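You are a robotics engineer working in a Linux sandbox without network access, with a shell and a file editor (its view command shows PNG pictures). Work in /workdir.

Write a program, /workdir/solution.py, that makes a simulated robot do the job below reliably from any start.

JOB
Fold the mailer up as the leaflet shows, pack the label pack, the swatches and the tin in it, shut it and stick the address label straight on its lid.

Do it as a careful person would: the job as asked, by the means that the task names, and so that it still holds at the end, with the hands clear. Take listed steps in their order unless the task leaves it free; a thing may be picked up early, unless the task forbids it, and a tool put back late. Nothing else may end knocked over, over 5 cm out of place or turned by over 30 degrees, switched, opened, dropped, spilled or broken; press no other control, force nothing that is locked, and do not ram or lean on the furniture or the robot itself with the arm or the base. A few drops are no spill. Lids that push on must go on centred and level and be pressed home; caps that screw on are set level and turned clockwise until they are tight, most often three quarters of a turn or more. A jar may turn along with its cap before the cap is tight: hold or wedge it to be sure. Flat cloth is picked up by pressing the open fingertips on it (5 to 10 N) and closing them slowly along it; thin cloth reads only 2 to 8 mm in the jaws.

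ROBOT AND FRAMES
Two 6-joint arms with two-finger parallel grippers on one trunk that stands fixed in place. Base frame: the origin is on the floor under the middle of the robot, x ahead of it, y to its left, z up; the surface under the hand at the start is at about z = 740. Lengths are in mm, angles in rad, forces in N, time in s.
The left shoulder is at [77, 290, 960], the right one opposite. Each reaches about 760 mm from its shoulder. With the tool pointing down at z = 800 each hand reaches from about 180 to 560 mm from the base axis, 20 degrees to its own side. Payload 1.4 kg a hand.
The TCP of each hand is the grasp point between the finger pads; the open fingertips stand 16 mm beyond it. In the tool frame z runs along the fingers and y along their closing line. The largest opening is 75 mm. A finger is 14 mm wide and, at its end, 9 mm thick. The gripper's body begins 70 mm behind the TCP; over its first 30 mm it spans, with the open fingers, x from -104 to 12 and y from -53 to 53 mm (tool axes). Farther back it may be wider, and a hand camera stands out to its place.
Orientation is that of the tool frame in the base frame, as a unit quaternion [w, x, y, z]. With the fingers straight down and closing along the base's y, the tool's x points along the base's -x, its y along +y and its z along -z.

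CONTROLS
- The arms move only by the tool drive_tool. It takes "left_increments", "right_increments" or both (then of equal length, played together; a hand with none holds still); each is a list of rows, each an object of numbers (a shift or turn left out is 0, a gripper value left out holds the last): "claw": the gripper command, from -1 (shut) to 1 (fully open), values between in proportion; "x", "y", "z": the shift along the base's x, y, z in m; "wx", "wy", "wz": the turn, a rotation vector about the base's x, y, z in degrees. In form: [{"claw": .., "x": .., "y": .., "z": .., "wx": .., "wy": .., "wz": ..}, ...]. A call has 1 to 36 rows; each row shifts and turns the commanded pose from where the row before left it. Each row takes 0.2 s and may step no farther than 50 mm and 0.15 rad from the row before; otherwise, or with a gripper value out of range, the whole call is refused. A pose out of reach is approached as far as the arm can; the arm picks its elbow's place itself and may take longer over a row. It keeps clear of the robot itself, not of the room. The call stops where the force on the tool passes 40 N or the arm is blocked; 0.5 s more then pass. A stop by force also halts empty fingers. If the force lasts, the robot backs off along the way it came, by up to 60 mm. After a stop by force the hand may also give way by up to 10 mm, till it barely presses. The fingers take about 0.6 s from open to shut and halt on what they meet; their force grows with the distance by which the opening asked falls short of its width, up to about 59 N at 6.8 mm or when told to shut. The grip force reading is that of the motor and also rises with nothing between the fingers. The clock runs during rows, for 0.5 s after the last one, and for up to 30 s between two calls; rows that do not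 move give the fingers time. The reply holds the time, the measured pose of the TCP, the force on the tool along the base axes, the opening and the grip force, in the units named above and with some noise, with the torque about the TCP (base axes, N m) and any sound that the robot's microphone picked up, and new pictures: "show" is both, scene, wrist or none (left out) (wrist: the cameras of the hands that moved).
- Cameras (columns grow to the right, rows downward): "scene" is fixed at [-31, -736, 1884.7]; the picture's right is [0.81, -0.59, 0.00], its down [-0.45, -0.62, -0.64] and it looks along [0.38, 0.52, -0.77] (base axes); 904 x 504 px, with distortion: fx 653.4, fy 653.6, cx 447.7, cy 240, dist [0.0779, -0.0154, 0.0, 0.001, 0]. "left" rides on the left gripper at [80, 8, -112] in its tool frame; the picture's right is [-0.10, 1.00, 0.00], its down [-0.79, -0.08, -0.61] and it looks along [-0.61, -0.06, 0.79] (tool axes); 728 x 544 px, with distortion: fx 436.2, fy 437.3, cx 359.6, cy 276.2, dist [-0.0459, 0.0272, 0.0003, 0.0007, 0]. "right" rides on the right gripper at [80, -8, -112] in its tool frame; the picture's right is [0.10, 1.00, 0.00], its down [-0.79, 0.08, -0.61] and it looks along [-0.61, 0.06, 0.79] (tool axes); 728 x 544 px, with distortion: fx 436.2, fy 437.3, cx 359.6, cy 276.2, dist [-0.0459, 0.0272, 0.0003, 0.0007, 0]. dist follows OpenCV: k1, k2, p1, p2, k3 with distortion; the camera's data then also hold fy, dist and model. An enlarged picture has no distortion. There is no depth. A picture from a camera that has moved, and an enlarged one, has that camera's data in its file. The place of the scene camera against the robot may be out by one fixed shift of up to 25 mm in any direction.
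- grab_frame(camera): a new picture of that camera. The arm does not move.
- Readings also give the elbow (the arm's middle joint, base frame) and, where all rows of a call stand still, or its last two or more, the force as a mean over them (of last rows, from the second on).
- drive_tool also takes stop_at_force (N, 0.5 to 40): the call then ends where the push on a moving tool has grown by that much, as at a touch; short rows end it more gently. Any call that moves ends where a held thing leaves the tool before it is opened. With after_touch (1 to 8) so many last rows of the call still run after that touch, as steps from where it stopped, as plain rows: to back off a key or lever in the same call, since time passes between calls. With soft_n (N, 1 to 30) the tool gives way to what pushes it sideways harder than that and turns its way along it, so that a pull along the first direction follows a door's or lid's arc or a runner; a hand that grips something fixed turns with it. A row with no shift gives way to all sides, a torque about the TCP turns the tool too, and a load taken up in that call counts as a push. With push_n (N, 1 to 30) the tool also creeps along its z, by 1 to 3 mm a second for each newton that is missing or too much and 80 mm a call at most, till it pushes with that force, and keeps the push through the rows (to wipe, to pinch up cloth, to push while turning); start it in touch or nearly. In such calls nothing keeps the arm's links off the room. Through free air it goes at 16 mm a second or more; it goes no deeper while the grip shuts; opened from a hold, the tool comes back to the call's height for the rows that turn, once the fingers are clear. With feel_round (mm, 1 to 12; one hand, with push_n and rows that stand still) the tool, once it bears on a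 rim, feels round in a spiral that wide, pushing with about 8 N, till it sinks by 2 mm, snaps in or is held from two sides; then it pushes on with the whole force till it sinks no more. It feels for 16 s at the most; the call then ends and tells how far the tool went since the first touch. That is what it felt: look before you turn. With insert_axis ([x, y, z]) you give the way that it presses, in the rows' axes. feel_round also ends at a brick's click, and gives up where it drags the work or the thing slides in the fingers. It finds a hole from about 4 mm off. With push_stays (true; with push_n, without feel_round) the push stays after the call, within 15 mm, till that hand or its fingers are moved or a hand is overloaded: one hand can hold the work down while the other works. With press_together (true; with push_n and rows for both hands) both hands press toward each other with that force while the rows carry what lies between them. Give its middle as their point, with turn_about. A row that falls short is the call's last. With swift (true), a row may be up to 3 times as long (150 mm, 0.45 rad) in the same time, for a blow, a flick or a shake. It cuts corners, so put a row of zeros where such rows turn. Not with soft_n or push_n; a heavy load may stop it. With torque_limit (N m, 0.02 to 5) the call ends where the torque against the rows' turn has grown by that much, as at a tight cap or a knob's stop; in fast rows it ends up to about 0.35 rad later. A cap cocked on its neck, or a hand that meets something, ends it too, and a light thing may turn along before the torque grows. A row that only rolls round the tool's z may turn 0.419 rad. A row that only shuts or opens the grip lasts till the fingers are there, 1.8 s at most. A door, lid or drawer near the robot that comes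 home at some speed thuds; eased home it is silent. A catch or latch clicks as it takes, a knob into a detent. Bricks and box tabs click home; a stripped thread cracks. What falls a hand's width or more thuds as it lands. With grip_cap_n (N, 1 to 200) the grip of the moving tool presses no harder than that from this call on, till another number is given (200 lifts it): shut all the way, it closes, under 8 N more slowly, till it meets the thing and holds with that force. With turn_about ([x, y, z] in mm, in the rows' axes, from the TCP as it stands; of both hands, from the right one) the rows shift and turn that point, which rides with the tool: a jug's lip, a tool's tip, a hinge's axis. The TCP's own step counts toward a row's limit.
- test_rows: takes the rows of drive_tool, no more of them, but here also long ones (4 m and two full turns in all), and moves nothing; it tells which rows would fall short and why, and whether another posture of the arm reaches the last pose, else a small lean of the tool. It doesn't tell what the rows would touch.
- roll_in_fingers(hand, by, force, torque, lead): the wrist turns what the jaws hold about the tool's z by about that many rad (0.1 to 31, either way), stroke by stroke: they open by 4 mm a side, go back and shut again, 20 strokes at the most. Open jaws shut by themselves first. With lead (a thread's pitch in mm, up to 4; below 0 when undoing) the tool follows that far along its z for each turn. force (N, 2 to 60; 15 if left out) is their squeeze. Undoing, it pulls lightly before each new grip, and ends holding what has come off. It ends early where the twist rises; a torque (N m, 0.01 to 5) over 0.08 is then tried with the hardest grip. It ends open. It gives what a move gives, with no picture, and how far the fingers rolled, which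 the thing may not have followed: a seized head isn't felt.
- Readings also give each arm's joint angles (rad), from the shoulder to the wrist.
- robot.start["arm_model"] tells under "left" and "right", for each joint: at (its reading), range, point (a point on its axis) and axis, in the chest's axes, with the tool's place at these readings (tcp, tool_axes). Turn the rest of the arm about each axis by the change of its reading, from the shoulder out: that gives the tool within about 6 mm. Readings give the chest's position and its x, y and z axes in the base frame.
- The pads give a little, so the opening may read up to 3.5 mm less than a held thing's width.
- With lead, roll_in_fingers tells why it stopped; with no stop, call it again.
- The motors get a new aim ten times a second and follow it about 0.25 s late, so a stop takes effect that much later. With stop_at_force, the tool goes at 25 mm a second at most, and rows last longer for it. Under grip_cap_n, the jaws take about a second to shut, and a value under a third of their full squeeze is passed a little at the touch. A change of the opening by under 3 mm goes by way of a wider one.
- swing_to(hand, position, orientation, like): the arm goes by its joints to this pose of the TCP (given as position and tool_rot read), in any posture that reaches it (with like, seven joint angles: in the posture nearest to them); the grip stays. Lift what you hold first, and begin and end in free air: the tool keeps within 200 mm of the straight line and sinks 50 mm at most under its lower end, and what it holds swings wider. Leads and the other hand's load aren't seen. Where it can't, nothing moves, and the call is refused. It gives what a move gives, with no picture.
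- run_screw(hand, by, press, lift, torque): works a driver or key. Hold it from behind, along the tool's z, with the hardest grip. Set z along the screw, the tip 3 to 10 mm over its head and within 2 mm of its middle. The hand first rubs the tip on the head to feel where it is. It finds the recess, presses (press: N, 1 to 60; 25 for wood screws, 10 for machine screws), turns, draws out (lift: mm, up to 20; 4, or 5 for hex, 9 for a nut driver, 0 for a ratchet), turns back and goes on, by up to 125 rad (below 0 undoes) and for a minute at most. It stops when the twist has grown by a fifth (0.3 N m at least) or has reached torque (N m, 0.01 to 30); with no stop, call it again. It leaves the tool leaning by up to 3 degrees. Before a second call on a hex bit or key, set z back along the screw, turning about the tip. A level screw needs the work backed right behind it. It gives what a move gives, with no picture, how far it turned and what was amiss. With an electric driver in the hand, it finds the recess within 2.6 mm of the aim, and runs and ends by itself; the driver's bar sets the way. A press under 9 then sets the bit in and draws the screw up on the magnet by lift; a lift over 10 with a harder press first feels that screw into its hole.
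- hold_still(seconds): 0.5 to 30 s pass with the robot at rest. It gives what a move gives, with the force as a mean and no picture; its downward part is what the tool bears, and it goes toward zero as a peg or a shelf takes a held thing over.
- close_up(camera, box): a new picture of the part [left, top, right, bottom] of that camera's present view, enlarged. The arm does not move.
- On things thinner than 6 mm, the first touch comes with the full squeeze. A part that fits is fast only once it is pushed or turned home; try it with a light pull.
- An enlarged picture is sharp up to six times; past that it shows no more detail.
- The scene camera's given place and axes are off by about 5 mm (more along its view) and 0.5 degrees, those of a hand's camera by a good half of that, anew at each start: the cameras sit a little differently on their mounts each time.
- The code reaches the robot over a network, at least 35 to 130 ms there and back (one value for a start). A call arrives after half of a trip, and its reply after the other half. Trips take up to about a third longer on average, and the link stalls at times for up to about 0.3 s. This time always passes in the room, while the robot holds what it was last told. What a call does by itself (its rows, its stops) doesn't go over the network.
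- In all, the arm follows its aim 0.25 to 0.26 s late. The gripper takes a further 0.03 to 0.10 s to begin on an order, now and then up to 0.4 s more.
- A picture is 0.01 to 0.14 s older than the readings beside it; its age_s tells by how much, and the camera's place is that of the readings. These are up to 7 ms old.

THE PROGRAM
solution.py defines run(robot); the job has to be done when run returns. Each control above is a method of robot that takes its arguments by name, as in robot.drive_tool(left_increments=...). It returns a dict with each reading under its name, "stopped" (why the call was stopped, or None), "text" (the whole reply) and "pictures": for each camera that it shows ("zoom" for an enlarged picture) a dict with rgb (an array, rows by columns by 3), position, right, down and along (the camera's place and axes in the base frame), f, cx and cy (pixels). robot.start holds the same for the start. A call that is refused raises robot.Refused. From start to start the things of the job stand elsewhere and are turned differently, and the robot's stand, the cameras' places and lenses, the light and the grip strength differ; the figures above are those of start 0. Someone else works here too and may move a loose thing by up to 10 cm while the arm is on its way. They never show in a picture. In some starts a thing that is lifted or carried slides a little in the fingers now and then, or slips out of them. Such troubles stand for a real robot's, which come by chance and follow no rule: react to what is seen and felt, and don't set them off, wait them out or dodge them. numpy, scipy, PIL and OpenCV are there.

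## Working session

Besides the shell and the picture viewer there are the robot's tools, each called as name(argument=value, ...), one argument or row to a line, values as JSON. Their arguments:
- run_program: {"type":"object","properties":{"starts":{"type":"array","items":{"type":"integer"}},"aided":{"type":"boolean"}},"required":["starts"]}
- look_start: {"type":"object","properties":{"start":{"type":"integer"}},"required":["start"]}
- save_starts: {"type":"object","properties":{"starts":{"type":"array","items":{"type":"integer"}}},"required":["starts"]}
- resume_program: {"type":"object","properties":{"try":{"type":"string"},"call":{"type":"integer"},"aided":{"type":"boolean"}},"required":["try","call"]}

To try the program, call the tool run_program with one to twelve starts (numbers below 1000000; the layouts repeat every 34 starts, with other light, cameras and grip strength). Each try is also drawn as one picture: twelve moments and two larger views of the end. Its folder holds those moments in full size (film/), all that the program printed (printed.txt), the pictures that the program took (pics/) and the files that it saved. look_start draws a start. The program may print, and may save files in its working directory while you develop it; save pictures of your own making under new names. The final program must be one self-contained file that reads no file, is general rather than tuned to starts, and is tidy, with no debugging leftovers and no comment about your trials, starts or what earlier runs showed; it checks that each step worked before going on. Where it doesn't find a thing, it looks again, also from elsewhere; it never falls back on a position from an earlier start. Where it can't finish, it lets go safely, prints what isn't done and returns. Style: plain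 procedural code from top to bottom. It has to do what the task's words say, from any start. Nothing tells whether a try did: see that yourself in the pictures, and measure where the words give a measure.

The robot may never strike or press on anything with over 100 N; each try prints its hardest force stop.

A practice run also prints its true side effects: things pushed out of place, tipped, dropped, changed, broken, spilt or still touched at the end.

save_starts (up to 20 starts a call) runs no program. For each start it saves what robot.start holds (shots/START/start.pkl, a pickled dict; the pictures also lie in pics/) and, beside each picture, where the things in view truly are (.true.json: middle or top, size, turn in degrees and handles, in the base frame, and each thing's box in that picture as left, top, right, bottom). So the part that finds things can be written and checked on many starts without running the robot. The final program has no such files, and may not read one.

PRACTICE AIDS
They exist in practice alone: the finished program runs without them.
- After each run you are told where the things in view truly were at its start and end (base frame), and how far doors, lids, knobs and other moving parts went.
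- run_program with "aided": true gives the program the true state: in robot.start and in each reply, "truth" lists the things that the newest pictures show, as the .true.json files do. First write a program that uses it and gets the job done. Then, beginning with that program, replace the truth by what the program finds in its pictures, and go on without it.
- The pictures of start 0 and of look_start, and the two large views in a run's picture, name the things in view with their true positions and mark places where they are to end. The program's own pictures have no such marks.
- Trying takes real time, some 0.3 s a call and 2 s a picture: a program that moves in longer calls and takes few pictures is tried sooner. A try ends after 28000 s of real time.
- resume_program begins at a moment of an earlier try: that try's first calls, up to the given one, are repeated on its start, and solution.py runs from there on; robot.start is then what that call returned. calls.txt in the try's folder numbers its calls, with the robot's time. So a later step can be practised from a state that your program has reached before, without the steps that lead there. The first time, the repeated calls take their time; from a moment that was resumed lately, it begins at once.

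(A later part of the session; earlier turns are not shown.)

```bash
cd /workdir; cat src/b_x_state.py src/c_act.py src/c_plan.py
```

```text
# ---------------------------------------------------------------- how the mailer stands

FOLDS = list(PANELS)[1:]


def describe_panel(name):
    """Points round a panel with their directions, the crease that each lies on, and the panel's sides."""
    panel = PANELS[name]
    panel.rim, panel.along = edge_points([panel.outline], CARD / 2, 5)
    panel.joins = np.full(len(panel.rim), -1)
    for number, fold in enumerate(FOLDS):
        other = PANELS[fold]
        if name in (fold, other.parent):
            panel.joins[np.abs(panel.rim @ other.out - other.crease) < 0.1] = number
    hull = cv2.convexHull(panel.outline.astype(np.float32))[:, 0]
    outward = (np.roll(hull, -1, 0) - hull)[:, ::-1] * (1, -1)
    panel.sides = np.c_[outward, -(outward * hull).sum(1)].T


def panel_poses(box, angles):
    poses = {"base": box}
    for name in FOLDS:
        poses[name] = poses[PANELS[name].parent] @ fold_of(name, angles[name])
    return poses


def silhouette(view, poses, shrink=1):
    mask = np.zeros(np.array(view.hidden.shape) // shrink, np.uint8)
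    corners = [carry(poses[name], np.insert(panel.outline, 2, CARD / 2, 1)) for name, panel in PANELS.items()]
    pixels = np.round((project(view.picture, view.camera, np.vstack(corners)) + 0.5) * 16 / shrink - 8).astype(np.int32)
    for polygon in np.split(pixels, np.cumsum([len(own) for own in corners])[:-1]):
        cv2.fillPoly(mask, [polygon], 1, shift=4)
    return mask


def overlap(views, box, angles):
    """The area of card in the pictures that the mailer would cover, less the other area that it would."""
    poses = panel_poses(box, angles)
    return sum(np.vdot(silhouette(view, poses, 4), view.card) for view in views)


def edges_in_sight(view, poses, angles):
    """The points on the panels' rims that a camera sees, their directions and their panels' numbers."""
    eye, parts = view.camera[:3, 3], []
    sharp = np.array([abs(angles[name]) > 40 for name in FOLDS] + [True])
    for number, (name, panel) in enumerate(PANELS.items()):
        facing = np.sign(carry(inverse(poses[name]), eye)[2])
        shown = sharp[panel.joins]
        points = panel.rim + facing * CARD / 2 * Z + np.cross(panel.along, Z) * (panel.joins >= 0)[:, None]
        parts.append((carry(poses[name], points[shown]), facing * panel.along[shown] @ poses[name][:3, :3].T,
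                      np.full(shown.sum(), number)))
    points, directions, owners = (np.concatenate(part) for part in zip(*parts))
    free = carry(inverse(view.camera), points)[:, 2] > 30
    for number, (name, panel) in enumerate(PANELS.items()):
        start, ends = (carry(inverse(poses[name]), places) - CARD / 2 * Z for places in (eye, points))
        hits = start + (ends - start) * (start[2] / (start[2] - ends[:, 2] + 1e-9))[:, None]
        free &= ~((start[2] * ends[:, 2] < 0) & (owners != number)
                  & (hits[:, :2] @ panel.sides[:2] + panel.sides[2] < 0).all(1))
    return points[free], directions[free], owners[free]


def match_edges(view, poses, angles, reach):
    """The rim points in sight, and how far from each the picture shows an edge. Against the table
    the card is the yellower side; against other card it is lighter or darker."""
    points, directions, owners = edges_in_sight(view, poses, angles)
    pixels = project(view.picture, view.camera, points)
    misses = []
    for score in (view.score, view.shade, -view.shade):
        found, normals, good, visible = find_edges(view, score, view.camera, points, directions, reach, 14)
        misses.append(np.where(good, ((found - pixels) * normals).sum(1), np.inf))
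    inside = sample(silhouette(view, poses), (pixels + 5 * normals)[:, None], 0)[:, 0] > 0
    misses = np.where(inside, np.where(np.abs(misses[2]) + 1.5 < np.abs(misses[1]), misses[2], misses[1]), misses[0])
    return points[visible], normals[visible], owners[visible], misses[visible]


def agreement(views, box, angles):
    poses = panel_poses(box, angles)
    misses = np.concatenate([match_edges(view, poses, angles, 3)[3] for view in views])
    return np.sum(1 / (1 + (misses / 2.5) ** 2) - 0.45) + overlap(views, box, angles) / 2


def search_pose(views, box, angles, steps):
    """Shift and turn the mailer in ever smaller steps for as long as it covers more of the card."""
    best = overlap(views, box, angles)
    for step in steps:
        for _ in range(8):
            trials = [box @ change for size in (-step, step) for change in (
                shift(x=size), shift(y=size), turn(Z, size / 2.5), turn(Z, size / 2.5, 120 * Y))]
            scores = [overlap(views, trial, angles) for trial in trials]
            if max(scores) <= best:
                break
            box, best = trials[int(np.argmax(scores))], max(scores)
    return box


def refine(views, box, angles, spreads, reaches):
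    """Fit the pose and the angles to the edges. Gives them, and the share of the rims that was found."""
    moved_by = np.array([[fold in lineage(name) for fold in FOLDS] for name in PANELS])
    spread = np.r_[20, 20, 1.5, 0.015, 0.015, 0.2, np.radians([spreads.get(name, 1.5) for name in FOLDS])]
    change, share = np.zeros(len(spread)), 0.0
    for reach in reaches:
        pose = box @ frame(rotation(change[3:6]), change[:3])
        now = {name: angles[name] + np.degrees(step) for name, step in zip(FOLDS, change[6:])}
        poses = panel_poses(pose, now)
        axes = np.array([*pose[:3, :3].T] + [poses[name][:3, :3] @ np.cross(PANELS[name].out, Z) for name in FOLDS])
        hinges = np.array([pose[:3, 3]] * 3 + [carry(poses[name], PANELS[name].out * PANELS[name].crease + Z * CARD / 2)
                                               for name in FOLDS])
        slopes, misses = [], []
        for view in views:
            points, normals, owners, miss = match_edges(view, poses, now, reach)
            pixels = project(view.picture, view.camera, points)
            pull = np.stack([((project(view.picture, view.camera, points + axis) - pixels) * normals).sum(1)
                             for axis in (X, Y, Z)], 1)
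            turns = (np.cross(axes, points[:, None] - hinges) * pull[:, None]).sum(2)
            slopes.append(np.c_[pull @ pose[:3, :3], turns[:, :3], turns[:, 3:] * moved_by[owners]])
            misses.append(miss)
        slope, miss = np.vstack(slopes), np.concatenate(misses)
        share = np.sum(np.abs(miss) < 1.5) / max(len(miss), 60)
        slope, miss, step = slope[np.isfinite(miss)], miss[np.isfinite(miss)], np.zeros(len(spread))
        for _ in range(4):
            trust = 0.15 / (1 + (3 * (miss - slope @ step) / reach) ** 2) ** 2
            step = np.linalg.solve(slope.T @ (slope * trust[:, None]) + np.diag(spread ** -2.0),
                                   slope.T @ (trust * miss) - change / spread ** 2)
        change += step
    pose = box @ frame(rotation(change[3:6]), change[:3])
    return (flat(*pose[:2, 3], yaw_of(pose)),
            {name: angles[name] + np.degrees(step) for name, step in zip(FOLDS, change[6:])}, share)


def lineage(name):
    return [name] + lineage(PANELS[name].parent) if name else []


def fit_from(views, box, angles, changed):
    angles, spreads = dict(angles), dict.fromkeys(changed, 15.0)

    def scan(measure, step):
        for name in sorted(changed, key=FOLDS.index):
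            trials = np.r_[angles[name], np.arange(-60 if "front ear" in name else -10, 125, step)]
            angles[name] = max(trials, key=lambda angle: measure(views, box, {**angles, name: angle}) - abs(angle - trials[0]) / 15)

    for steps in ((32, 16, 8), (8, 4, 2)):
        box = search_pose(views, box, angles, steps)
        scan(overlap, 5)
    box, angles, _ = refine(views, box, angles, spreads, (14, 10, 7, 5, 4))
    scan(agreement, 4)
    return refine(views, box, angles, spreads, (6, 4, 3, 3))


def fit_mailer(views, box, angles, expected):
    """The mailer's pose and angles from these views, and how well they fit.
    The creases for which an angle is expected may stand anyhow."""
    for view in views:
        view.score = card_score(view)
        view.shade = np.where(view.hidden, np.nan, cv2.GaussianBlur(view.picture["rgb"][..., 1] * 1.0, (0, 0), 0.7))
        card = np.where(view.hidden, 0, np.sign(view.tints["warm"] - 0.22))
        view.card = cv2.resize(card, None, fx=0.25, fy=0.25, interpolation=cv2.INTER_AREA)
    fits = [fit_from(views, box, {**angles, **expected}, expected)]
    if any(min(abs(fits[0][1][name] - angle), abs(angles[name] - angle)) > 15 for name, angle in expected.items()):
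        fits.append(fit_from(views, box, angles, expected))
    return max(fits, key=lambda fit: agreement(views, *fit[:2]))


for panel_name in PANELS:
    describe_panel(panel_name)
# ---------------------------------------------------------------- holding and folding

SURVEY = [(310, 440, 950, -50, -5, 0), (310, 260, 950, 50, 5, 0), (440, 290, 1040, 10, 25, 0),
          (330, 190, 1000, -40, 15, 0)]
CLOSE = [(330, 105, 860, 60, -15, 40), (370, 100, 880, 40, -30, 10), (380, 185, 860, -10, 30, -30),
         (360, 200, 880, -60, 40, 35), (410, 160, 850, -70, 45, -35), (290, 170, 890, -140, -10, 0)]
REST = (340, 280, 950, -62, 30, 0)


def viewpoint(arm, x, y, z, heading, back, aside):
    """A pose to look from, given for the left hand and mirrored for the right one."""
    heading *= arm.side
    return hand((x, y * arm.side, z), heading, carry(turn(Z, heading), (-back, aside * arm.side, 0)))


def look_from(job, place, *arms):
    swing(job, *(item for arm in arms for item in (arm, viewpoint(arm, *place))))
    return look(job, *arms)


def rest_pose(arm):
    return viewpoint(arm, *REST)


def observe(job, expected=None):
    """Look at the mailer with the free hands. The creases for which an angle is expected have just been worked."""
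    free = [arm for arm in job.arms if not arm.push.any()]
    for arm in free:
        arm.opening = 75
    views = look_from(job, REST, *free)
    fits = [fit_mailer(views, job.box, job.angles, expected or {})]
    if fits[0][2] < 0.6:
        views += look_from(job, SURVEY[3], *free)
        look_from(job, REST, *free)
        fits += [fit_mailer(views, box, job.angles, {**job.angles, **(expected or {})}) for box in (job.box, fits[0][0])]
    box, angles, share = max(fits, key=lambda fit: fit[2])
    CHECK(job,box,angles,share,expected)
    if share < 0.35:
        raise Trouble("the mailer could not be made out")
    job.box, job.angles = box, angles


def withdraw(job):
    """Let go of whatever the hands hold and lift them clear."""
    for arm in job.arms:
        take_over(job, arm)
    for arm in job.arms:
        for way in (arm.goal @ shift(z=-35), arm.goal):
            if arm.goal[2, 3] < TABLE + 190:
                try:
                    move(job, arm, [point(arm.goal, min(75, arm.width + 18)), point(arm.goal), shift(z=10) @ way,
                                    shift(z=80) @ way], grip_cap_n=200)
                    break
                except Trouble:
                    take_over(job, arm)


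def go_above(job, arm, pose, opening, height):
    """Bring a hand through free air to just over a pose. A hand that rests near there makes way."""
    other = job.arms[arm.side > 0]
    if np.allclose(other.goal, rest_pose(other)) and pose[1, 3] * other.side > 20:
        swing(job, other, viewpoint(other, *SURVEY[0]))
    arm.opening = opening
    swing(job, arm, shift(z=height) @ pose)


def press_down(job, force, *pairs, within=None):
    """Set fingertips gently on the card or the table and keep pressing: press_down(job, force, arm, pose, ...)."""
    pairs = list(zip(pairs[0::2], pairs[1::2]))
    move(job, *(item for arm, pose in pairs for item in (
        arm, [shift(z=22) @ pose, point(shift(z=8) @ pose, speed=40)])), within=within)
    move(job, *(item for arm, pose in pairs for item in (
        arm, [point(pose, speed=20), point(pose, push=-min(3, force / 2) * Z), point(pose, push=-force * Z)])))


def let_up(job, arm, height=70):
    move(job, arm, [point(arm.goal, push=arm.push / 3), point(arm.goal), shift(z=height) @ arm.goal])


def room_of(arm, path):
    """How far the joints stay from their limits, the elbow from straight and the hand from the trunk."""
    poses = [getattr(way, "pose", way) for way in path]
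    joints, room = posture(arm, poses[0]), np.inf
    for pose in poses:
        joints, short = solve(arm, pose, joints)
        spare = np.minimum(joints - arm.limits[:, 0] - [0, 0, 0.6, 0, 0, 0], arm.limits[:, 1] - joints)
        trunk = (np.abs(carry(pose, [(82, 0, -120), (-44, 0, -167)])[:, :2]) - (165, 485)).max(1).min()
        room = min(room, trunk / 150, spare.min() if short < 1 else -0.7 - short / 100)
    return room


def within_reach(arm, make_path, leans=(0, 10, 20, 28, 36)):
    """The path for the least of these leans that leaves the joints enough room."""
    paths = [make_path(lean) for lean in leans]
    return paths[int(np.argmax([min(room_of(arm, path), 0.2) for path in paths]))]


def wrist_heading(arm, place):
    """The heading of the hand at a place when its wrist is not rolled."""
    away = np.asarray(place)[:2] - arm.points[0][:2]
    return np.degrees(np.arctan2(away[1], away[0]))


def reaching(arm, place, going=np.zeros(3)):
    """A hand that points down at a place, leaning toward its shoulder as far as its reach asks.
    If it is to slide that way, it also leans so that the fingertips trail the wrist."""
    away = np.r_[np.asarray(place)[:2] - arm.points[0][:2], 0]
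    inward, sideways = -unit(away), np.cross(Z, unit(away))
    lean = max(np.interp(np.linalg.norm(away), [440, 520, 590, 660], [0.01, 15, 30, 44]), 18 * going @ inward)
    return hand(place, wrist_heading(arm, place), inward * lean + sideways * 8 * (going @ sideways))


def on_table(pose, opening=0.0, height=0.0):
    """The pose raised or lowered till the lowest corner of the fingertips is at this height."""
    corners = carry(pose, [(x, y * (opening / 2 + 6.5), TIP) for x in (-7, 7) for y in (-1, 1)])
    return shift(z=TABLE + height - corners[:, 2].min()) @ pose


def slide_blank(job, move_by, turn_by, force=10, speed=75, radius=118):
    """One stroke of two fingertips that press on the flat blank. The card follows only in part."""
    middle = carry(job.box, MIDDLE)
    count = int(max(abs(turn_by) / 12, np.linalg.norm(move_by) / 40)) + 1
    starts, paths = [], []
    for arm in job.arms:
        places = np.array([middle + np.r_[move_by, 0] * part
                           + carry(turn(Z, turn_by * (part - 0.5)), arm.side * radius * Y)
                           for part in np.arange(count + 1) / count])
        ways = [unit(step) for step in np.gradient(places, axis=0)]
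        poses = [on_table(reaching(arm, place, way), 0, CARD + 1) for place, way in zip(places, ways)]
        starts += [arm, poses[0]]
        pushes = [force * (0.5 * way - Z) for way in ways]
        paths += [arm, [point(poses[0], push=(pushes[0] - force * Z) / 2), point(poses[0], push=pushes[0])]
                  + [point(pose, push=push) for pose, push in zip(poses[1:], pushes[1:])]
                  + [point(poses[-1], push=-force * Z), point(poses[-1], push=-force / 3 * Z), point(poses[-1]),
                     shift(z=50) @ poses[-1]]]
        arm.opening = 0
    swing(job, *(shift(z=50) @ item if k % 2 else item for k, item in enumerate(starts)))
    try:
        press_down(job, force, *starts)
        move(job, *paths, speed=speed)
    except Stopped:
        LOG('slide stopped',job.reply['text'][:80])
        move(job, *(item for arm in job.arms for item in (arm, shift(z=50) @ arm.goal)))


def bring_blank(job, goal):
    for _ in range(10):
        turn_by = wrap(yaw_of(goal) - yaw_of(job.box))
        move_by = (carry(goal, MIDDLE) - carry(job.box, MIDDLE))[:2]
        if abs(turn_by) < 4 and np.linalg.norm(move_by) < 12:
            return
        stroke = np.clip(turn_by / 0.68, -72, 72)
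        slide_blank(job, move_by * 1.1, stroke)
        job.box = shift(*move_by) @ job.box @ turn(Z, 0.66 * stroke, MIDDLE)
        observe(job)
# ---------------------------------------------------------------- where to work

PACKED = {"label pack": SimpleNamespace(hand=0, down=-40, final=-42, heading=90, lean=26),
          "swatches": SimpleNamespace(hand=0, down=22, final=0, heading=90, lean=22),
          "tin": SimpleNamespace(hand=1, down=52, final=52, heading=180, lean=0)}
RIM = edge_points([OUTLINE], 0, 14)[0]
HANDS_AT_SIDES = np.array([(side * x, y, 0) for side in (-1, 1)
                           for x, y in ((324, -7), (324, 50), (324, 111), (313, -70), (252, 189))])
HAND_AT_FRONT = np.array([(x, -222, 0) for x in (50, 90, 130, 170)])


def distances(mask):
    """Each cell's distance from a mask, negative within it."""
    outside, inside = (cv2.distanceTransform(part.astype(np.uint8), cv2.DIST_L2, 5) for part in (~mask, mask))
    return (outside - inside) * STEP


def value_at(plan, points):
    cells = plan_cell(points, STEP)
    return plan[np.clip(cells[..., 1], 0, plan.shape[0] - 1), np.clip(cells[..., 0], 0, plan.shape[1] - 1)]


def covered(poses, outline):
    mask = np.zeros(floor_plan(STEP).shape[:2], np.uint8)
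    for pose in poses:
        cv2.fillPoly(mask, [plan_cell(carry(pose, np.c_[outline, np.zeros(len(outline))]), STEP)], 1)
    return mask > 0


def plan_places(job, views):
    """Choose where the front wall and where the sides are folded, clear of all that stands on the table."""
    table, job.edge = map_table(job, views)
    plan = floor_plan(STEP)
    loose = np.array([job.things[name][:3, 3] for name in PACKED])
    blocked = (table == 0) & (plan[..., 0] > job.edge + 40)
    blocked &= np.linalg.norm(plan[:, :, None] - loose, axis=-1).min(-1) > 68
    blocked = cv2.morphologyEx(blocked.astype(np.uint8), cv2.MORPH_OPEN, np.ones((5, 5), np.uint8)) > 0
    feeder = np.array([(-65, -30), (65, -30), (65, 90), (-65, 90)])
    job.clearance = distances(blocked | covered([job.things["address label"]], feeder))

    def cost(poses, points, margin):
        points = np.vstack([carry(pose, points) for pose in poses])
        return np.max(np.maximum(margin - value_at(job.clearance, points), 0))

    def sweep(first):
        turned = flat(*carry(first, MIDDLE)[:2], yaw_of(job.box) + np.clip(
            wrap(yaw_of(first) - yaw_of(job.box)), -45, 45)) @ shift(*-MIDDLE)
        return course(job.box, turned)[1:] + course(turned, first, count=12)

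    def cost_of_sides(place):
        x, y, yaw = place
        return (cost([flat(*place)], np.vstack([RIM, HANDS_AT_SIDES]), 22) + 2 * max(0, job.edge + 72 - x)
                + abs(x - 390) / 10 + abs(y + 15) / 15 + abs(yaw + 94) / 2)

    def cost_of_front(choice):
        first, bulge = choice
        return (cost([first], np.vstack([RIM, HAND_AT_FRONT * (first[0, 0], 1, 0)]), 25) + 0.5 * cost(sweep(first), RIM, 20) + 2 * max(0, job.edge + 75 - first[0, 3])
                + cost(course(first, job.second, bulge, 13), RIM, 15) + abs(wrap(yaw_of(first) - yaw_of(job.box))) / 7
                + bulge / 10 + np.linalg.norm(carry(first, MIDDLE)[:2] - (400, 0)) / 12)

    job.second = flat(*min(((x, y, yaw) for x in range(365, 416, 10) for y in range(-70, 71, 10)
                            for yaw in (-100, -94, -88, -82)), key=cost_of_sides))
    job.first, job.bulge = min(((flat(x, y, yaw) @ shift(*-MIDDLE), bulge) for x in range(370, 441, 15)
                                for y in range(-80, 81, 20) for yaw in (0, 180) for bulge in (0, 25, 50)),
                               key=cost_of_front)
    swept = covered(sweep(job.first) + course(job.first, job.second, job.bulge, 13), OUTLINE)
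    job.swept = distances(swept | covered([job.second], np.array([(-262, -20), (262, -20), (262, 50), (-262, 50)])))
    sideways = [pose[1, 3] for pose in job.things.values()]
    job.sides = min(-335, *sideways), max(335, *sideways)


def parking_spot(job, arm, name, lean=0):
    """A place on the table within easy reach, away from the mailer's way and from the other things."""
    plan = floor_plan(STEP)
    reach = np.linalg.norm(plan[..., :2] - arm.points[0][:2], axis=-1)
    others = np.min([np.linalg.norm(plan - job.things[other][:3, 3], axis=-1) for other in PACKED if other != name], 0)
    room = np.minimum.reduce([job.swept - 45, job.clearance - 75, others - 85, np.full(reach.shape, 40)])
    allowed = ((abs(reach - 365 - 4 * min(lean, 0)) < 90) & (plan[..., 0] > max(330, job.edge + 50)) & (plan[..., 1] * arm.side > 0)
               & (plan[..., 1] > job.sides[0]) & (plan[..., 1] < job.sides[1]))
    worth = room - np.linalg.norm(plan - job.things[name][:3, 3], axis=-1) / 40
    return plan[allowed][np.argmax(worth[allowed])]
```

```bash
cd /workdir; cat src/d_fold.py
```

```text
# ---------------------------------------------------------------- folding

CREASE = 0.03
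OUTER, TOP, INNER = 63.0, 6.8, 60.1


def arm_at(job, side):
    """The arm on that side of the mailer, when its front wall faces the robot."""
    return job.arms[side > 0]


def direction(out, angle):
    return np.asarray(out, float) * np.cos(np.radians(angle)) + Z * np.sin(np.radians(angle))


def toward_robot(job, along):
    return along * (1 if (job.box[:3, :3] @ along)[0] < 0 else -1)


def placed(job, pose, opening=None, push=(0, 0, 0), speed=None):
    """A waypoint given in the mailer's frame."""
    return point(job.box @ pose, opening, job.box[:3, :3] @ np.asarray(push, float), speed)


def spring(length, angle, rest=0.0):
    """The torque with which a crease of this length resists being folded on from its rest."""
    return CREASE * length * min(angle - rest, 7 + 0.44 * (angle - min(rest, 0)))


def hold_down(job, arm, place, heading, lean, opening=75, force=20):
    pose = job.box @ hand(place, heading, lean)
    pose = on_table(pose, opening, CARD + 1)
    go_above(job, arm, pose, opening, 90)
    press_down(job, force, arm, pose)


def hold_base(job, side):
    hold_down(job, arm_at(job, side), (side * 54, 24, 0), 90 + side * 90, side * 30 * X, 42, 22)


def pinch_up(job, arm, edge, out, heading, span=66, angle=35, force=22):
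    """Raise a flap that lies flat: one finger presses behind its crease, the other takes its edge."""
    out, across = np.asarray(out, float), np.cross(out, Z)
    inner = -np.sign(hand((0, 0, 0), heading)[:3, 1] @ out)

    def plan(lean):
        pose = hand(edge - out * span / 2, heading, toward_robot(job, across) * lean)
        pose = on_table(job.box @ turn(across, -3, edge) @ pose, span + 10, 1)
        pivot = carry(pose, (0, inner * (span / 2 + 3), TIP))
        return [pose, turn(job.box[:3, :3] @ across, angle + 3, pivot) @ pose]

    pose = within_reach(arm, plan)[0]
    go_above(job, arm, pose, min(75, span + 10), 70)
    move(job, arm, [shift(z=25) @ pose, point(shift(z=9) @ pose, speed=40)], within=2, grip_cap_n=13)
    move(job, arm, [point(pose, speed=18), point(pose, push=-3 * Z), point(pose, push=-12 * Z)])
    arm.touch = np.array([0, inner * span / 2, TIP])
    move(job, arm, [point(pose, push=-12 * Z), point(pose, 0, push=-12 * Z)])
    arm.touch = np.array([0, inner * (arm.width / 2 + 6), TIP])
    raised = turn(job.box[:3, :3] @ across, angle, carry(pose, arm.touch)) @ pose
    move(job, arm, [point(pose, push=-force * Z), point(raised, push=-force * Z)], speed=150)

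    move(job, arm, [point(raised, 75, push=-7 * Z), point(raised), shift(z=70) @ raised], grip_cap_n=200)
    arm.touch = TIP * Z


def approach_edge(job, arm, pose, out, opening):
    """Come down beside a raised flap's edge without touching the table."""
    before = shift(*job.box[:3, :3] @ out * 12) @ pose
    go_above(job, arm, before, opening, 70)
    move(job, arm, point(shift(z=12) @ before, speed=80), within=2)
    move(job, arm, point(before, speed=25), within=2)


def lay_over(job, arm, hinge, out, size, heading, start, end, binding=0.0, lean=30):
    """Take a raised flap by its edge with the shut fingers and lay it over, so that it springs back upright.
    Past 135 degrees it may take `binding` newtons more for each degree."""
    length, width = size
    out, across = np.asarray(out, float), np.cross(out, Z)
    axis = direction(out, 90 - lean)
    lifting = np.linspace(start, 95 - lean, 5) if start < 85 - lean else np.array([start - 8])
    angles = np.r_[lifting, np.linspace(lifting[-1], end, 7)[1:]]

    def plan(aside):
        upright = turn(across, -lean) @ hand((0, 0, 0), heading, toward_robot(job, across) * aside)
        corners = carry(upright, [(x, y, TIP) for x in (-7, 7) for y in (-6.5, 6.5)])
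        rim = corners[np.argsort(corners @ direction(out, 180 - lean))[2:]].mean(0)
        bite = min(13, (length * np.sin(np.radians(start)) - 5 - rim[2] + corners[:, 2].min()) / axis[2])
        path = []
        for angle in angles:
            along, normal = direction(out, angle), direction(out, angle + 90)
            depth = np.interp(angle, [min(start, 40), 75 - lean, 95 - lean, 125 - lean], [bite, bite - 3.5, bite - 3, 12])
            place = along * length - axis * depth if angle < 90 - lean else along * (length - depth)
            corner = rim if angle < 90 else corners[np.argmax(corners @ normal)]
            pose = shift(*(hinge + place - normal * CARD / 2 - corner + across * (corner @ across))) @ upright
            push = spring(width, max(angle, start), start) / (length - 12) + binding * max(0, angle - 135)
            path.append(placed(job, pose, push=normal * push))
        return path

    def reached():
        corners = carry(inverse(job.box) @ arm.pose, [(x, y, TIP) for x in (-7, 7) for y in (-6.5, 6.5)]) - hinge
        return np.degrees(np.arctan2(corners[:, 2], corners @ out)
                          + CARD / 2 / np.hypot(corners[:, 2], corners @ out)).max()

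    path = within_reach(arm, plan)
    approach_edge(job, arm, path[0].pose, out, 0)
    move(job, arm, path[:-6], speed=50)

    move(job, arm, path[-6:], speed=70)
    MARK(job,f'over{reached():.0f}',arm)
    for _ in range(4):
        if reached() > end - 2 or np.linalg.norm(arm.force) > 27:
            break
        move(job, arm, point(arm.goal, push=arm.push + 3.5 * unit(arm.push)))
        MARK(job,f'more{reached():.0f}',arm)
    away = shift(*job.box[:3, :3] @ out * 20 + Z * 70) @ path[-5].pose
    move(job, arm, [point(way.pose, push=way.push / 3) for way in path[:-6:-1]] + [away])


def pinch_front(job):
    """With the front wall to one side, the hand on that side raises it."""
    far = np.sign(job.box[0, 0])
    pinch_up(job, job.arms[int(far > 0)], np.array([-50 * far, -121.6, 0]), -Y, 90 - 90 * far)
    return {"front": job.angles["front"] + 10}


def lay_front(job):
    far = np.sign(job.box[0, 0])
    holder, arm = job.arms[::int(far)]
    hold_down(job, holder, (-45 * far, 26, 0), -90, 36 * Y, force=22)
    lay_over(job, arm, np.array([62 * far, -59, CARD / 2]), -Y, (62.6, 190), 90 - 90 * far,
             job.angles["front"], 161 if job.angles["front"] < 70 else 164, 0.35)
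    let_up(job, holder)
    return {"front": 85, ("front ear", -1): -30, ("front ear", 1): -30}


def grip_front(job, arm, side):
    """Hold the front wall upright, and the mailer on the table by it."""
    def grip(angle):
        return job.box @ panel_pose("front", {"front": angle}) @ inverse(
            panel_pose("front", {"front": 90})) @ hand((side * 52, -59, 38), 90 + side * 90, side * 28 * X)

    pose = grip(job.angles["front"])
    go_above(job, arm, pose, 45, 70)
    move(job, arm, point(pose, speed=60), within=2.5)
    move(job, arm, point(pose, 0), grip_cap_n=200)
    move(job, arm, [grip(89), point(grip(89), push=-5 * Z), point(grip(89), push=-10 * Z)])


def let_go(job, arm, opening=40):
    move(job, arm, [point(arm.goal, push=arm.push / 3), point(arm.goal)])
    move(job, arm, [point(arm.goal, opening), point(arm.goal), shift(z=75) @ arm.goal], grip_cap_n=200)
    arm.touch = TIP * Z


def carry_box(job, goal, bulge=0.0):
    """Take the upright front wall between the fingers and slide the mailer to another place."""
    side = 1 if job.box[0, 0] < -0.5 else -1
    arm, places = arm_at(job, side), course(job.box, goal, bulge)
    grip = inverse(job.box) @ within_reach(arm, lambda lean: [
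        place @ hand((side * 30, -59, 40), 90 + side * 90, side * lean * X) for place in places[::3]])[0]
    go_above(job, arm, job.box @ grip, 45, 70)
    move(job, arm, point(job.box @ grip, speed=60), within=2.5)
    move(job, arm, point(job.box @ grip, 0), grip_cap_n=200)
    move(job, arm, [shift(z=1) @ place @ grip for place in places[1:]], within=3)
    move(job, arm, [point(goal @ grip, 40), point(goal @ grip), shift(z=70) @ goal @ grip])
    job.box = goal
    observe(job)


def pinch_side(job, side):
    pinch_up(job, arm_at(job, side), np.array([side * 228.2, 0, 0]), side * X, 90, span=66, angle=40)
    return {("inner", side): job.angles["inner", side] + 10}


def pinch_back_ear(job, side):
    pinch_up(job, arm_at(job, side), np.array([side * 149.3, 82, 0]), side * X, 90, span=60)
    return {("back ear", side): job.angles["back ear", side] + 10}


def lay_back_ear(job, side):
    hold_base(job, -side)
    lay_over(job, arm_at(job, side), np.array([side * 95, 85, CARD / 2]), side * X, (54.3, 58), 90,
             job.angles["back ear", side], 165)
    let_up(job, arm_at(job, -side))
    return {("back ear", side): 90}


def fold_front_ear(job, side):
    """Push the ear round its upright crease with one finger, then squeeze it against the wall."""
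    arm, other = arm_at(job, side), arm_at(job, -side)
    start = job.angles["front ear", side]

    def way(angle, radius, opening):
        along = np.array([side * np.cos(np.radians(angle)), np.sin(np.radians(angle)), 0])
        edge = np.array([side * 95, -59, 16]) + along * radius
        middle = edge + side * 7 * X - Y * (opening / 2 + np.interp(angle, [60, 120], [10, -1]))
        return placed(job, hand(middle, 90 + side * 90, side * 41 * X), opening)

    path = [way(min(start, 0) - 35, 45, 0), way(min(start, 0), 37, 0), way(0, 42, 0), way(30, 41, 0), way(50, 39, 0),
            way(52, 38, 20), way(54, 38, 40), way(56, 38, 60), way(80, 38, 60), way(105, 37, 60), way(130, 36, 60)]
    squeezed = hand((side * 72, -57, 16), 90 + side * 90, side * 41 * X)
    grip_front(job, other, -side)
    go_above(job, arm, path[0].pose, 0, 80)
    move(job, arm, point(path[0].pose, speed=70), within=3)
    move(job, arm, path[1:5], speed=70)
    MARK(job,'50',arm)
    move(job, arm, path[5:], speed=70)
    MARK(job,'130',arm)
    move(job, arm, [placed(job, shift(y=-8) @ squeezed, 44), placed(job, shift(y=-2) @ squeezed, 28),
                    placed(job, squeezed, 14), placed(job, squeezed, 6), placed(job, squeezed)])
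    MARK(job,'squeezed',arm)
    move(job, arm, [placed(job, shift(y=-2) @ squeezed, 28), path[-1], path[-2], path[-3], path[-4],
                    shift(z=80) @ path[-4].pose])
    let_go(job, other)
    return {("front ear", side): 90}


def raise_back(job):
    """Swing the back wall up by its ears, hand over hand. The left hand keeps hold of it."""
    holder, start = None, job.angles["back"]
    for side, end in ((-1, 34), (1, 64), (-1, 91))[int(np.searchsorted((22, 42), start)):]:
        arm = arm_at(job, side)

        def plan(lean):
            wall = panel_pose("back", {"back": start})
            grip = inverse(wall) @ hand(carry(wall, (side * 95, 99, 36)), 90, -lean * Y, (0, 0, TIP - 9))
            poses = [panel_pose("back", {"back": angle}) @ grip for angle in np.linspace(start, end, 4)]
            return [placed(job, shift(z=55) @ poses[0])] + [placed(job, pose, push=-7 * Z) for pose in poses]

        path = within_reach(arm, plan, (13, 17, 21, 25, 30, 35))
        go_above(job, arm, path[1].pose, 45, 55)
        move(job, arm, point(path[1].pose, speed=60), within=2)
        move(job, arm, point(path[1].pose, 0), grip_cap_n=200)
        move(job, arm, point(path[1].pose, push=-4 * Z))
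        if arm.width < 0.8:
            raise Trouble("a back ear was missed")
        if holder:
            let_go(job, holder)
            swing(job, holder, rest_pose(holder))
        move(job, arm, path[2:], speed=110)
        MARK(job,end,arm)
        holder, start = arm, end - 3
    move(job, holder, point(holder.goal, push=-10 * Z))
    observe(job, {"back": 90})
    if job.angles["back"] < 80:
        raise Trouble("the back wall did not come up")


def side_path(job, side):
    out = side * X
    start = job.angles["top", side] + job.angles["inner", side]
    bite = min(15, INNER * np.sin(np.radians(start)) - 7)

    def way(outer, top, inner, depth, opening, tilt, aside, press):
        total = outer + top + inner
        hinge = (98.3 * out + CARD / 2 * Z + OUTER * direction(out, outer) + TOP * direction(out, outer + top))
        if total < 90 - tilt:
            tip = hinge + direction(out, total) * INNER - direction(out, 90 - tilt) * depth
        else:
            tip = hinge + direction(out, total) * (INNER - depth)
        corner = 7 * np.sin(np.radians(aside)) * max(0, -np.cos(np.radians(total + tilt)))
        tip = tip + direction(out, total - 90) * (CARD / 2 + corner)
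        back = np.interp(total + tilt, [165, 195], [6.5, 0])
        pose = turn(np.cross(Z, out), tilt) @ hand((0, 0, 0), 90, -aside * Y)
        pose = shift(*tip + direction(out, -tilt) * (back + opening / 2) + np.interp(aside, [30, 40, 51], [21, 30, 44]) * Y) @ pose
        return placed(job, pose, opening, -press * Z)

    return [way(*stage) for stage in (
        (0, 0, start, bite, 0, 25, 10, 0), (6, 6, 32, bite - 1, 0, 25, 10, 0), (20, 10, 44, 17, 0, 25, 15, 0),
        (42, 11, 54, 21, 0, 25, 22, 0), (56, 11, 63, 24, 40, 25, 24, 0), (61, 11, 77, 25, 66, 32, 24, 0),
        (63, 11, 86, 25, 66, 48, 24, 0), (66, 11, 86, 25, 43, 49, 24, 0), (79, 11, 76, 26, 43, 45, 28, 0),
        (93, 11, 68, 28, 43, 38, 32, 0), (93, 11, 92, 25, 40, 24, 36, 0), (91, 12, 117, 22, 35, 12, 40, 2),
        (90, 14, 134, 20, 28, 4, 45, 3), (90, 35, 130, 18, 19, 2, 51, 3))]


def roll_side(job, side):
    """Lift a side flap by its edge and roll it over the ears. Tells if the jaws then straddle the wall."""
    arm = arm_at(job, side)
    path = side_path(job, side)
    if job.angles["outer", side] < 20:
        approach_edge(job, arm, path[0].pose, side * X, 0)
    else:
        path = path[2:]
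        go_above(job, arm, path[0].pose, 0, 60)
    move(job, arm, path, speed=70, grip_cap_n=200)
    MARK(job,'rolled',arm,arm_at(job,-side))
    return carry(inverse(job.box) @ arm.pose, TIP * Z)[2] < 48


def astride(job, side, height, opening, press, tilt=4):
    """A waypoint with the jaws astride a side wall and the palm over its top."""
    pose = turn(Y, -side * tilt, (side * 95, 0, 35)) @ hand((side * 95, 45, height), 90, -52 * Y)
    return placed(job, pose, opening, -press * Z)


def hold_wall(job, side):
    arm = arm_at(job, side)
    go_above(job, arm, astride(job, side, 17, 30, 0, -2).pose, 30, 65)
    arm.touch = np.array([0, 0, -85.0])
    move(job, arm, [astride(job, side, *stage, -2) for stage in ((30, 30, 0), (19, 30, 4), (17, 17, 14))], speed=50)


def lock_side(job, side):
    """Squeeze a rolled wall together and press on it with the palm; it slips down as the grip
    eases, till its tabs click. The hand stays on the wall to hold the mailer."""
    arm = arm_at(job, side)

    def way(*values):
        return astride(job, side, *values)

    job.clicks = 0
    for press in (32, 34, 36, 36):
        arm.touch = np.array([0, 0, -85.0])
        try:
            if arm.push[2] > -10:
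                move(job, arm, [way(24, 20, 3), way(18, 18, 10)], speed=40)
                MARK(job,'set',arm)
            move(job, arm, [way(17, None, 14), way(17, 0, 14), way(16, 0, press - 8), way(16, 0, press)], grip_cap_n=200)
            MARK(job,press,arm)
            move(job, arm, [way(16, 0, press)] * 3, grip_cap_n=1)
            move(job, arm, [way(16, arm.width + 4.5, press)] * 2, grip_cap_n=200)
            if job.clicks:
                move(job, arm, [way(16, None, min(press + 3, 36))] * 3)
        except Stopped:
            pass
        MARK(job,press,arm)
        if job.clicks:
            break
    move(job, arm, [point(arm.goal, 17, 0.7 * arm.push), way(17, 17, 14), way(17, 17, 14, -2)], grip_cap_n=200)
    return job.clicks > 0


def fold_side(job, side):
    """Roll a side wall and lock it. For the right one the left hand holds the back wall up, and must ease
    it a little so that the rolled wall's top fits in beside it. For the left one the right hand holds the right wall."""
    arm, holder = arm_at(job, side), arm_at(job, -side)
    if side > 0:
        raise_back(job)
    elif not holder.push.any():
        hold_wall(job, -side)
    hold = point(holder.goal, push=holder.push)
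    for _ in range(2):
        if roll_side(job, side):
            if side > 0:
                eased = job.box @ turn(X, -4, (0, 59, 0)) @ inverse(job.box) @ holder.pose
                move(job, holder, point(eased, push=-3 * Z))
            if lock_side(job, side):
                job.angles.update({("outer", side): 90, ("top", side): 84, ("inner", side): 96, "back": 85,
                                   ("front ear", side): 90, ("back ear", side): 90})
                job.locked.append(side)
                let_go(job, job.arms[0], 35)
                if side < 0:
                    let_go(job, holder, 30)
                return {"back": 85, "lid": 0}
            move(job, holder, hold)
        let_go(job, arm, 60)
        observe(job, {("outer", side): 45, ("inner", side): 65})
    raise Trouble("a side wall did not lock")


def settle(job, far=20, askew=5):
    """Bring the mailer back to its working place, if it has strayed."""
    for _ in range(3):
        if (np.linalg.norm(job.box[:2, 3] - job.place[:2, 3]) > far
                or abs(wrap(yaw_of(job.box) - yaw_of(job.place))) > askew):
            if job.angles["front"] > 70:
                carry_box(job, job.place)
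            elif job.angles["front"] < 30:
                bring_blank(job, job.place)


def work(job, task, is_done, step, *details, tries=3, **limits):
    """Repeat a step till it is done. A step gives the angles that it should have left the creases at."""
    for _ in range(tries):
        if is_done():
            return
        try:
            if not any(arm.push.any() for arm in job.arms):
                settle(job, **limits)
            observe(job, step(job, *details))
        except Trouble as trouble:
            LOG('TROUBLE',task,trouble)
            withdraw(job)
            observe(job, job.angles)
    if not is_done():
        raise Trouble(f"could not {task}")


def fold(job, crease, least, step, *details, **options):
    """Repeat a step till a crease stands at this angle or beyond."""
    name = crease if isinstance(crease, str) else f"{HANDS[crease[1] > 0]} {crease[0]}"
    work(job, f"fold the {name} flap", lambda: job.angles[crease] > least, step, *details, **options)
```

```bash
cd /workdir; cat src/c_things.py src/e_lid.py
```

```text
# ---------------------------------------------------------------- the things to pack

def seek(job, arm, name):
    """Find a loose thing anew: from where the hand is, else from elsewhere. Tells if the first look did."""
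    before = job.things[name]
    for place in [None, REST] + SURVEY:
        pose = find_thing(job, look_from(job, place, arm) if place else look(job, arm), name,
                          before[:3, 3], 400 if place else 130)
        if pose is not None:
            turned = 0 if name == "tin" else (yaw_of(pose) - yaw_of(before) + 90) % 180 - 90
            job.things[name] = flat(*pose[:2, 3], yaw_of(before) + turned, pose[2, 3])
            return place is None
    raise Trouble(f"the {name} is nowhere to be seen")


def gripping(place, heading, lean):
    """The hand round a thing on the table, leaning back along it."""
    return on_table(hand(place, heading, carry(turn(Z, heading), -lean * X)), 0, 2.5)


def grasp_for(job, arm, name, leans):
    """The best of the grips across a thing's short side, and its lean; None where none is in reach."""
    place, found = job.things[name][:3, 3], [(0.0, None, None)]
    headings = (wrist_heading(arm, place) + np.array([0, 35, -35, 70, -70]) if name == "tin"
                else yaw_of(job.things[name]) + np.array([0, 180]))
    for heading in headings:
        for lean in leans:
            pose = gripping(place, heading, lean)
            plate = carry(pose, [(x, y, -60) for x in (-104, 10) for y in (-60, 60)])
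            room = min(room_of(arm, [pose @ shift(z=-75), pose]), 0.3) - 0.04
            found.append((room * np.interp(value_at(job.clearance, plate).min(), [-20, 15], [0.1, 1]), pose, lean))
    return max(found, key=lambda grasp: grasp[0])[1:]


def draw_near(job, arm, name):
    """Reach over a thing with the open fingers and rake it toward the shoulder."""
    place = job.things[name][:3, 3]
    outward = carry(turn(Z, wrist_heading(arm, place)), X)
    poses = [on_table(reaching(arm, place + outward * length), 30, 5) for length in (48, 10, -30, -70)]
    go_above(job, arm, poses[0], 30, 50)
    move(job, arm, [shift(z=20) @ poses[0], point(poses[0], speed=30)], within=2.5)
    move(job, arm, poses[1:] + [shift(*outward * 10 + Z * 70) @ poses[-1]], speed=70)


def holds(arm, name):
    return abs(arm.width - THINGS[name].width + 1) < 6


def pick(job, arm, name, leans):
    """Take a thing from the table. Gives the hand's lean, or None if it isn't in the hand."""
    for _ in range(4):
        before = job.things[name]
        pose, lean = grasp_for(job, arm, name, leans)
        if pose is None:
            return None
        go_above(job, arm, pose @ shift(z=-75), 75, 0)
        if not seek(job, arm, name) or np.abs(difference(job.things[name], before) * [1, 1, 1, 0, 0, 120]).max() > 20:
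            continue
        pose = job.things[name] @ inverse(before) @ pose
        try:
            move(job, arm, shift(z=26) @ pose, within=2, grip_cap_n=30)
            move(job, arm, [point(pose, speed=40), point(pose, 0), point(pose)])
        except Stopped:
            move(job, arm, [point(arm.goal, 75), shift(z=70) @ arm.goal])
            continue
        move(job, arm, shift(z=25) @ pose)
        if holds(arm, name):
            return lean
        move(job, arm, [point(pose, speed=60), point(pose, 75), point(pose), shift(z=40) @ pose])
    return None


def park(job, name):
    """See to it that a thing lies out of the mailer's way, where the hand can take it for packing."""
    arm = job.arms[PACKED[name].hand]
    for _ in range(5):
        place, spot = job.things[name][:3, 3], parking_spot(job, arm, name)
        if (value_at(job.swept, place) > min(62, value_at(job.swept, spot) - 12)
                and grasp_for(job, arm, name, [PACKED[name].lean])[0] is not None):
            return
        lean = pick(job, arm, name, (0, 15, 28, 38, 45, -15))
        LOG('park',name,place,spot,lean)
        if lean is None:
            draw_near(job, arm, name)
        else:
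            spot = parking_spot(job, arm, name, lean)
            low = value_at(job.clearance, np.linspace(job.things[name][:3, 3], spot, 12)).min() > 70
            start, goal = shift(z=-25) @ arm.goal, gripping(spot, wrist_heading(arm, spot), lean)
            lift = shift(z=40 if low else 100)
            move(job, arm, [lift @ start, lift @ goal, shift(z=15) @ goal], speed=160)
            move(job, arm, [point(shift(z=1) @ goal, speed=35), point(goal, 75), point(goal),
                            shift(z=25) @ goal, goal @ shift(z=-75)])
            job.things[name] = flat(*spot[:2], wrist_heading(arm, spot))
        seek(job, arm, name)
    raise Trouble(f"the {name} could not be moved out of the way")


def lay_in(job, arm, name):
    """Lower what the hand holds into the mailer and push it along the floor to its place.
    Tells if it was still in the hand there."""
    way = PACKED[name]

    def pose(across, height):
        return on_table(job.box @ hand((across, -3, 0), way.heading, -way.lean * Y), 0, CARD + height)

    beside = shift(*job.box[:3, :3] @ (-arm.side * 130, -45, 0)) @ pose(way.down, 100)
    swing(job, arm, shift(z=75) @ arm.goal)
    swing(job, arm, beside)
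    move(job, arm, [pose(way.down, 90), pose(way.down, 72)], within=2.5)
    if holds(arm, name):
        move(job, arm, [pose(way.down, 25), point(pose(way.down, 5), speed=50), point(pose(way.final, 5), speed=40)])
        MARK(job,'in',arm)
    laid = holds(arm, name)
    if laid:
        move(job, arm, [point(pose(way.final, 3.5)), point(pose(way.final, 3.5), arm.width + 8),
                        point(pose(way.final, 3.5)), point(pose(way.final, 30), speed=60)])
    move(job, arm, pose(way.final, 110))
    swing(job, arm, beside)
    swing(job, arm, rest_pose(arm))
    return laid


def look_inside(job, arm):
    arm.opening = 0
    swing(job, arm, job.box @ hand((-arm.side * 45, -14, 135), 90 - arm.side * 90, -10 * Y))
    views = look(job, arm)
    swing(job, arm, rest_pose(arm))
    return views


def is_packed(job, views, name):
    pose = find_thing(job, views, name, job.box[:3, 3], 100, TABLE + CARD, 13)
    LOG('inside',name,None if pose is None else (carry(inverse(job.box),pose[:3,3]),round(yaw_of(inverse(job.box)@pose))))
    return pose is not None and np.all(np.abs(carry(inverse(job.box), pose[:3, 3])[:2]) < (76, 45))


def pack(job, name):
    arm = job.arms[PACKED[name].hand]
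    for _ in range(4):
        if pick(job, arm, name, [PACKED[name].lean]) is not None:
            if lay_in(job, arm, name):
                return
            try:
                seek(job, arm, name)
            except Trouble:
                if is_packed(job, look_inside(job, arm), name):
                    return
                raise
        park(job, name)
    raise Trouble(f"the {name} could not be packed")


# ---------------------------------------------------------------- shutting the lid

def crease_wings(job):
    """Both hands take a wing each and bend it forward, so that the two turns cancel."""
    def grip(side, angle):
        upright = panel_pose("lid", {"back": 90})
        pose = inverse(upright) @ hand(carry(upright, (side * 121, 190, CARD / 2)), 90 + side * 90, side * 56 * X)
        return job.box @ panel_pose(("wing", side), {**job.angles, ("wing", side): angle}) @ pose

    def both(make_path):
        return [item for side in (-1, 1) for item in (arm_at(job, side), make_path(side))]

    start = {side: job.angles["wing", side] for side in (-1, 1)}
    for arm in job.arms:
        arm.opening = 36
    swing(job, *both(lambda side: grip(side, start[side]) @ shift(z=-42)))
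    move(job, *both(lambda side: point(grip(side, start[side]), speed=70)), within=2.5, grip_cap_n=200)
    move(job, *both(lambda side: point(grip(side, start[side]), 0)))
    MARK(job,'gripped',*job.arms)
    move(job, *both(lambda side: [grip(side, angle) for angle in np.linspace(start[side], 73, 5)[1:]]))
    MARK(job,'bent',*job.arms)
    move(job, *both(lambda side: [grip(side, 58), grip(side, 40), point(grip(side, 40), 36), point(grip(side, 40)),
                                  grip(side, 40) @ shift(z=-50)]))
    return {("wing", -1): 35, ("wing", 1): 35, "lid": 0}


def wing_way(job, side, wing, lid, clamp=0.0, back_off=0.0):
    upright = panel_pose("lid", {"back": 90})
    panel = panel_pose(("wing", side), {"back": 90, ("wing", side): wing})
    pose = turn(Z, -side * 4) @ turn(X, np.interp(lid, [84, 140, 180], [-12, -23, -55])) @ hand((0, 0, 0), 90 + side * 90, side * 50 * X)
    corners = carry(pose, [(x, y, TIP) for x in (-7, 7) for y in (-17, 17)])
    corner = corners[np.argmin(corners @ (side * X + Y))]
    place = carry(panel, (side * 127, 207, -back_off))
    lowered = panel_pose("lid", {"back": job.angles["back"], "lid": lid - job.angles["back"]}) @ inverse(upright)
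    tipped = lid - job.angles["back"] - job.angles["lid"]
    push = (panel[:3, 2] * min(2.5, (wing - job.angles["wing", side]) / 14) - side * clamp * X
            - Z * clamp * 0.55 * np.sin(np.radians(lid)) - Y * spring(175, tipped) / 150)
    return placed(job, lowered @ shift(*place - corner) @ pose, 27, lowered[:3, :3] @ push * (not back_off))


def lower_wings(job, end=146):
    """One fingertip of each hand folds a wing in till the other bears on its crease. The hands
    then draw the lid down between them, till the side walls hold the wings."""
    def way(*values):
        return wing_way(job, *values)

    def both(make_path):
        return [item for side in (-1, 1) for item in (arm_at(job, side), make_path(side))]

    lid = job.angles["back"] + job.angles["lid"]
    for arm in job.arms:
        arm.opening = 27
    swing(job, *both(lambda side: way(side, job.angles["wing", side], lid, 0, 12).pose @ shift(z=-40)))
    move(job, *both(lambda side: way(side, job.angles["wing", side], lid, 0, 12)), within=2.5)
    move(job, *both(lambda side: [way(side, wing, lid) for wing in np.linspace(job.angles["wing", side], 93, 5)[1:]]), speed=60)
    MARK(job,'in',*job.arms)
    move(job, *both(lambda side: [way(side, 94, lid, 3), way(side, 94, lid, 7)]), speed=60)
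    MARK(job,'clamp',*job.arms)
    for angle in np.linspace(lid, end, 5)[1:]:
        move(job, *both(lambda side: way(side, 94, angle, 7)), speed=60)
        MARK(job,round(angle),*job.arms)
    end -= 18
    move(job, *both(lambda side: [way(side, 94, end, 7), way(side, 94, end, 2), way(side, 90, end, 0, 12),
                                  way(side, 90, end, 0, 12).pose @ shift(z=-40)]), speed=60)
    return {("wing", -1): 87, ("wing", 1): 87, "lid": 42}


def fold_tuck(job):
    """The left hand holds the lid across a wing. The right one pushes the tuck over with one
    finger and squeezes it against the lid."""
    left, right = job.arms
    lid = panel_pose("lid", job.angles) @ shift(0, 236.4, CARD / 2) @ turn(X, -90)

    def way(angle, radius, opening, pressing=1):
        along, normal = direction(Y, 90 + angle), direction(Y, 180 + angle)
        finger = along * radius - normal * CARD / 2 + Y * np.interp(angle, [70, 110], [6.5, 0])
        pose = (shift(*finger + 18 * X) @ turn(X, np.interp(angle, [0, 50, 100], [24, 14, 0]))
                @ hand(Y * opening / 2 + 4 * Z, 180, 36 * X))
        return placed(job, lid @ pose, opening, lid[:3, :3] @ normal * pressing * spring(164, max(angle, 0)) / radius)

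    def squeezing(forward, opening):
        return placed(job, lid @ hand((18, -forward, -27), 180, 36 * X), opening)

    grip = job.box @ lid @ hand((-75, 0, -46), 0, -68 * X)
    path = [way(-20, 46, 0), way(-5, 44, 0), way(22, 44, 0), way(50, 42, 0), way(58, 41, 20), way(66, 40, 40),
            way(74, 39, 60), way(95, 38, 60), way(115, 37, 60), way(133, 36, 60)]
    left.opening, right.opening = 36, 0
    swing(job, left, grip @ shift(z=-85), right, shift(0, -140, 45) @ path[0].pose)
    move(job, left, grip, right, [shift(z=40) @ path[0].pose, path[0].pose], within=2.5, grip_cap_n=200)
    move(job, left, [point(grip, 0), point(grip), point(grip, push=-4 * Z), point(grip, push=-8 * Z)])
    MARK(job,'held',left,right)
    move(job, right, path[1:4], speed=70)
    MARK(job,50,left,right)
    move(job, right, path[4:8], speed=70)
    MARK(job,95,left,right)
    move(job, right, path[8:], speed=70)
    MARK(job,133,left,right)
    move(job, right, [squeezing(10, 44), squeezing(6, 28), squeezing(4, 16), squeezing(4, 16)])
    MARK(job,'squeezed',left,right)
    move(job, right, [squeezing(6, 28), squeezing(12, 50), way(133, 36, 60, 0), way(110, 37, 60, 0), way(85, 38, 60, 0),
                      shift(z=40) @ way(85, 38, 60).pose, shift(0, -160, 40) @ way(85, 38, 60).pose])
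    move(job, left, [point(grip), point(grip, 36), point(grip), grip @ shift(z=-75)])
    return {"tuck": 82, "lid": 0}


def push_lid(job):
    """The open jaws straddle the lid's front edge, which draws the tuck in as the lid goes down."""
    right = job.arms[1]

    def way(rise, opening, force, gap=0.0, back=86.0):
        lid = panel_pose("lid", {"back": back, "lid": 180 - back - rise})
        tilt = np.interp(rise, [0, 16, 24], [0, 22, 52 - 24]) if rise < 24 else 52 - rise
        pose = turn(X, tilt) @ hand((0, 0, 0), 180, 22 * X)
        corner = carry(pose, (0, 0, TIP)) + carry(turn(X, tilt), (-6.5, opening / 2, -2.6))
        return placed(job, shift(*carry(lid, (0, 211, -gap)) - corner) @ pose, opening, (0, 0.3 * force, -force))

    rise = 180 - job.angles["back"] - job.angles["lid"]
    right.opening = 50
    swing(job, right, shift(0, -130, 50) @ way(rise, 50, 0, 12).pose)
    move(job, right, [shift(z=35) @ way(rise, 50, 0, 12).pose, way(rise, 50, 0, 12)], within=2.5)
    move(job, right, [way(rise - 4, 44, 0.5), way(38, 32, 1.5), way(32, 30, 2)], speed=50)
    MARK(job,32,right)
    move(job, right, [way(25, 30, 2.5), way(18, 30, 3)], speed=40)
    MARK(job,18,right)
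    move(job, right, [way(16, 50, 3), way(8, 50, 3.5), way(0, 50, 4)], speed=50)
    MARK(job,0,right)
    move(job, right, [way(-2, 50, 8), way(-2, 50, 12)], speed=60)
    MARK(job,'pressed',right)
    drawn = way(-2, 50, 12, 0, 91).pose
    move(job, right, [point(drawn, push=job.box[:3, :3] @ (0, -5, -14))] * 3, speed=20)
    MARK(job,'home',right)
    move(job, right, [way(0, 50, 3), way(5, 50, 1.5), way(12, 50, 1)], speed=20)
    MARK(job,'eased',right)
    move(job, right, [way(25, 50, 0), way(40, 50, 0), way(40, 50, 0, 40)], speed=30)
    return {"back": 86, "lid": 95, "tuck": 85}


def shift_shut_box(job, goal):
    """Take the shut mailer between the two hands and slide it to another place."""
    def both(make_path):
        return [item for side in (-1, 1) for item in (arm_at(job, side), make_path(side))]

    def way(side, box, gap=0.0, force=0.0, height=30.0):
        pose = hand((side * (104 + gap), 0, height), 90, (side * 18, -8, 0))
        return point(box @ pose, 0, -side * force * box[:3, 0])

    for arm in job.arms:
        arm.opening = 0
    swing(job, *both(lambda side: way(side, job.box, 14, 0, 100).pose))
    move(job, *both(lambda side: way(side, job.box, 14)), within=3)
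    move(job, *both(lambda side: [way(side, job.box), way(side, job.box, 0, 3.5)]), speed=50)
    move(job, *both(lambda side: [way(side, between(job.box, goal, part), 0, 3.5) for part in (0.5, 1)]), speed=70)
    move(job, *both(lambda side: [way(side, goal), way(side, goal, 14), way(side, goal, 14, 0, 100)]))
    job.box = goal
```

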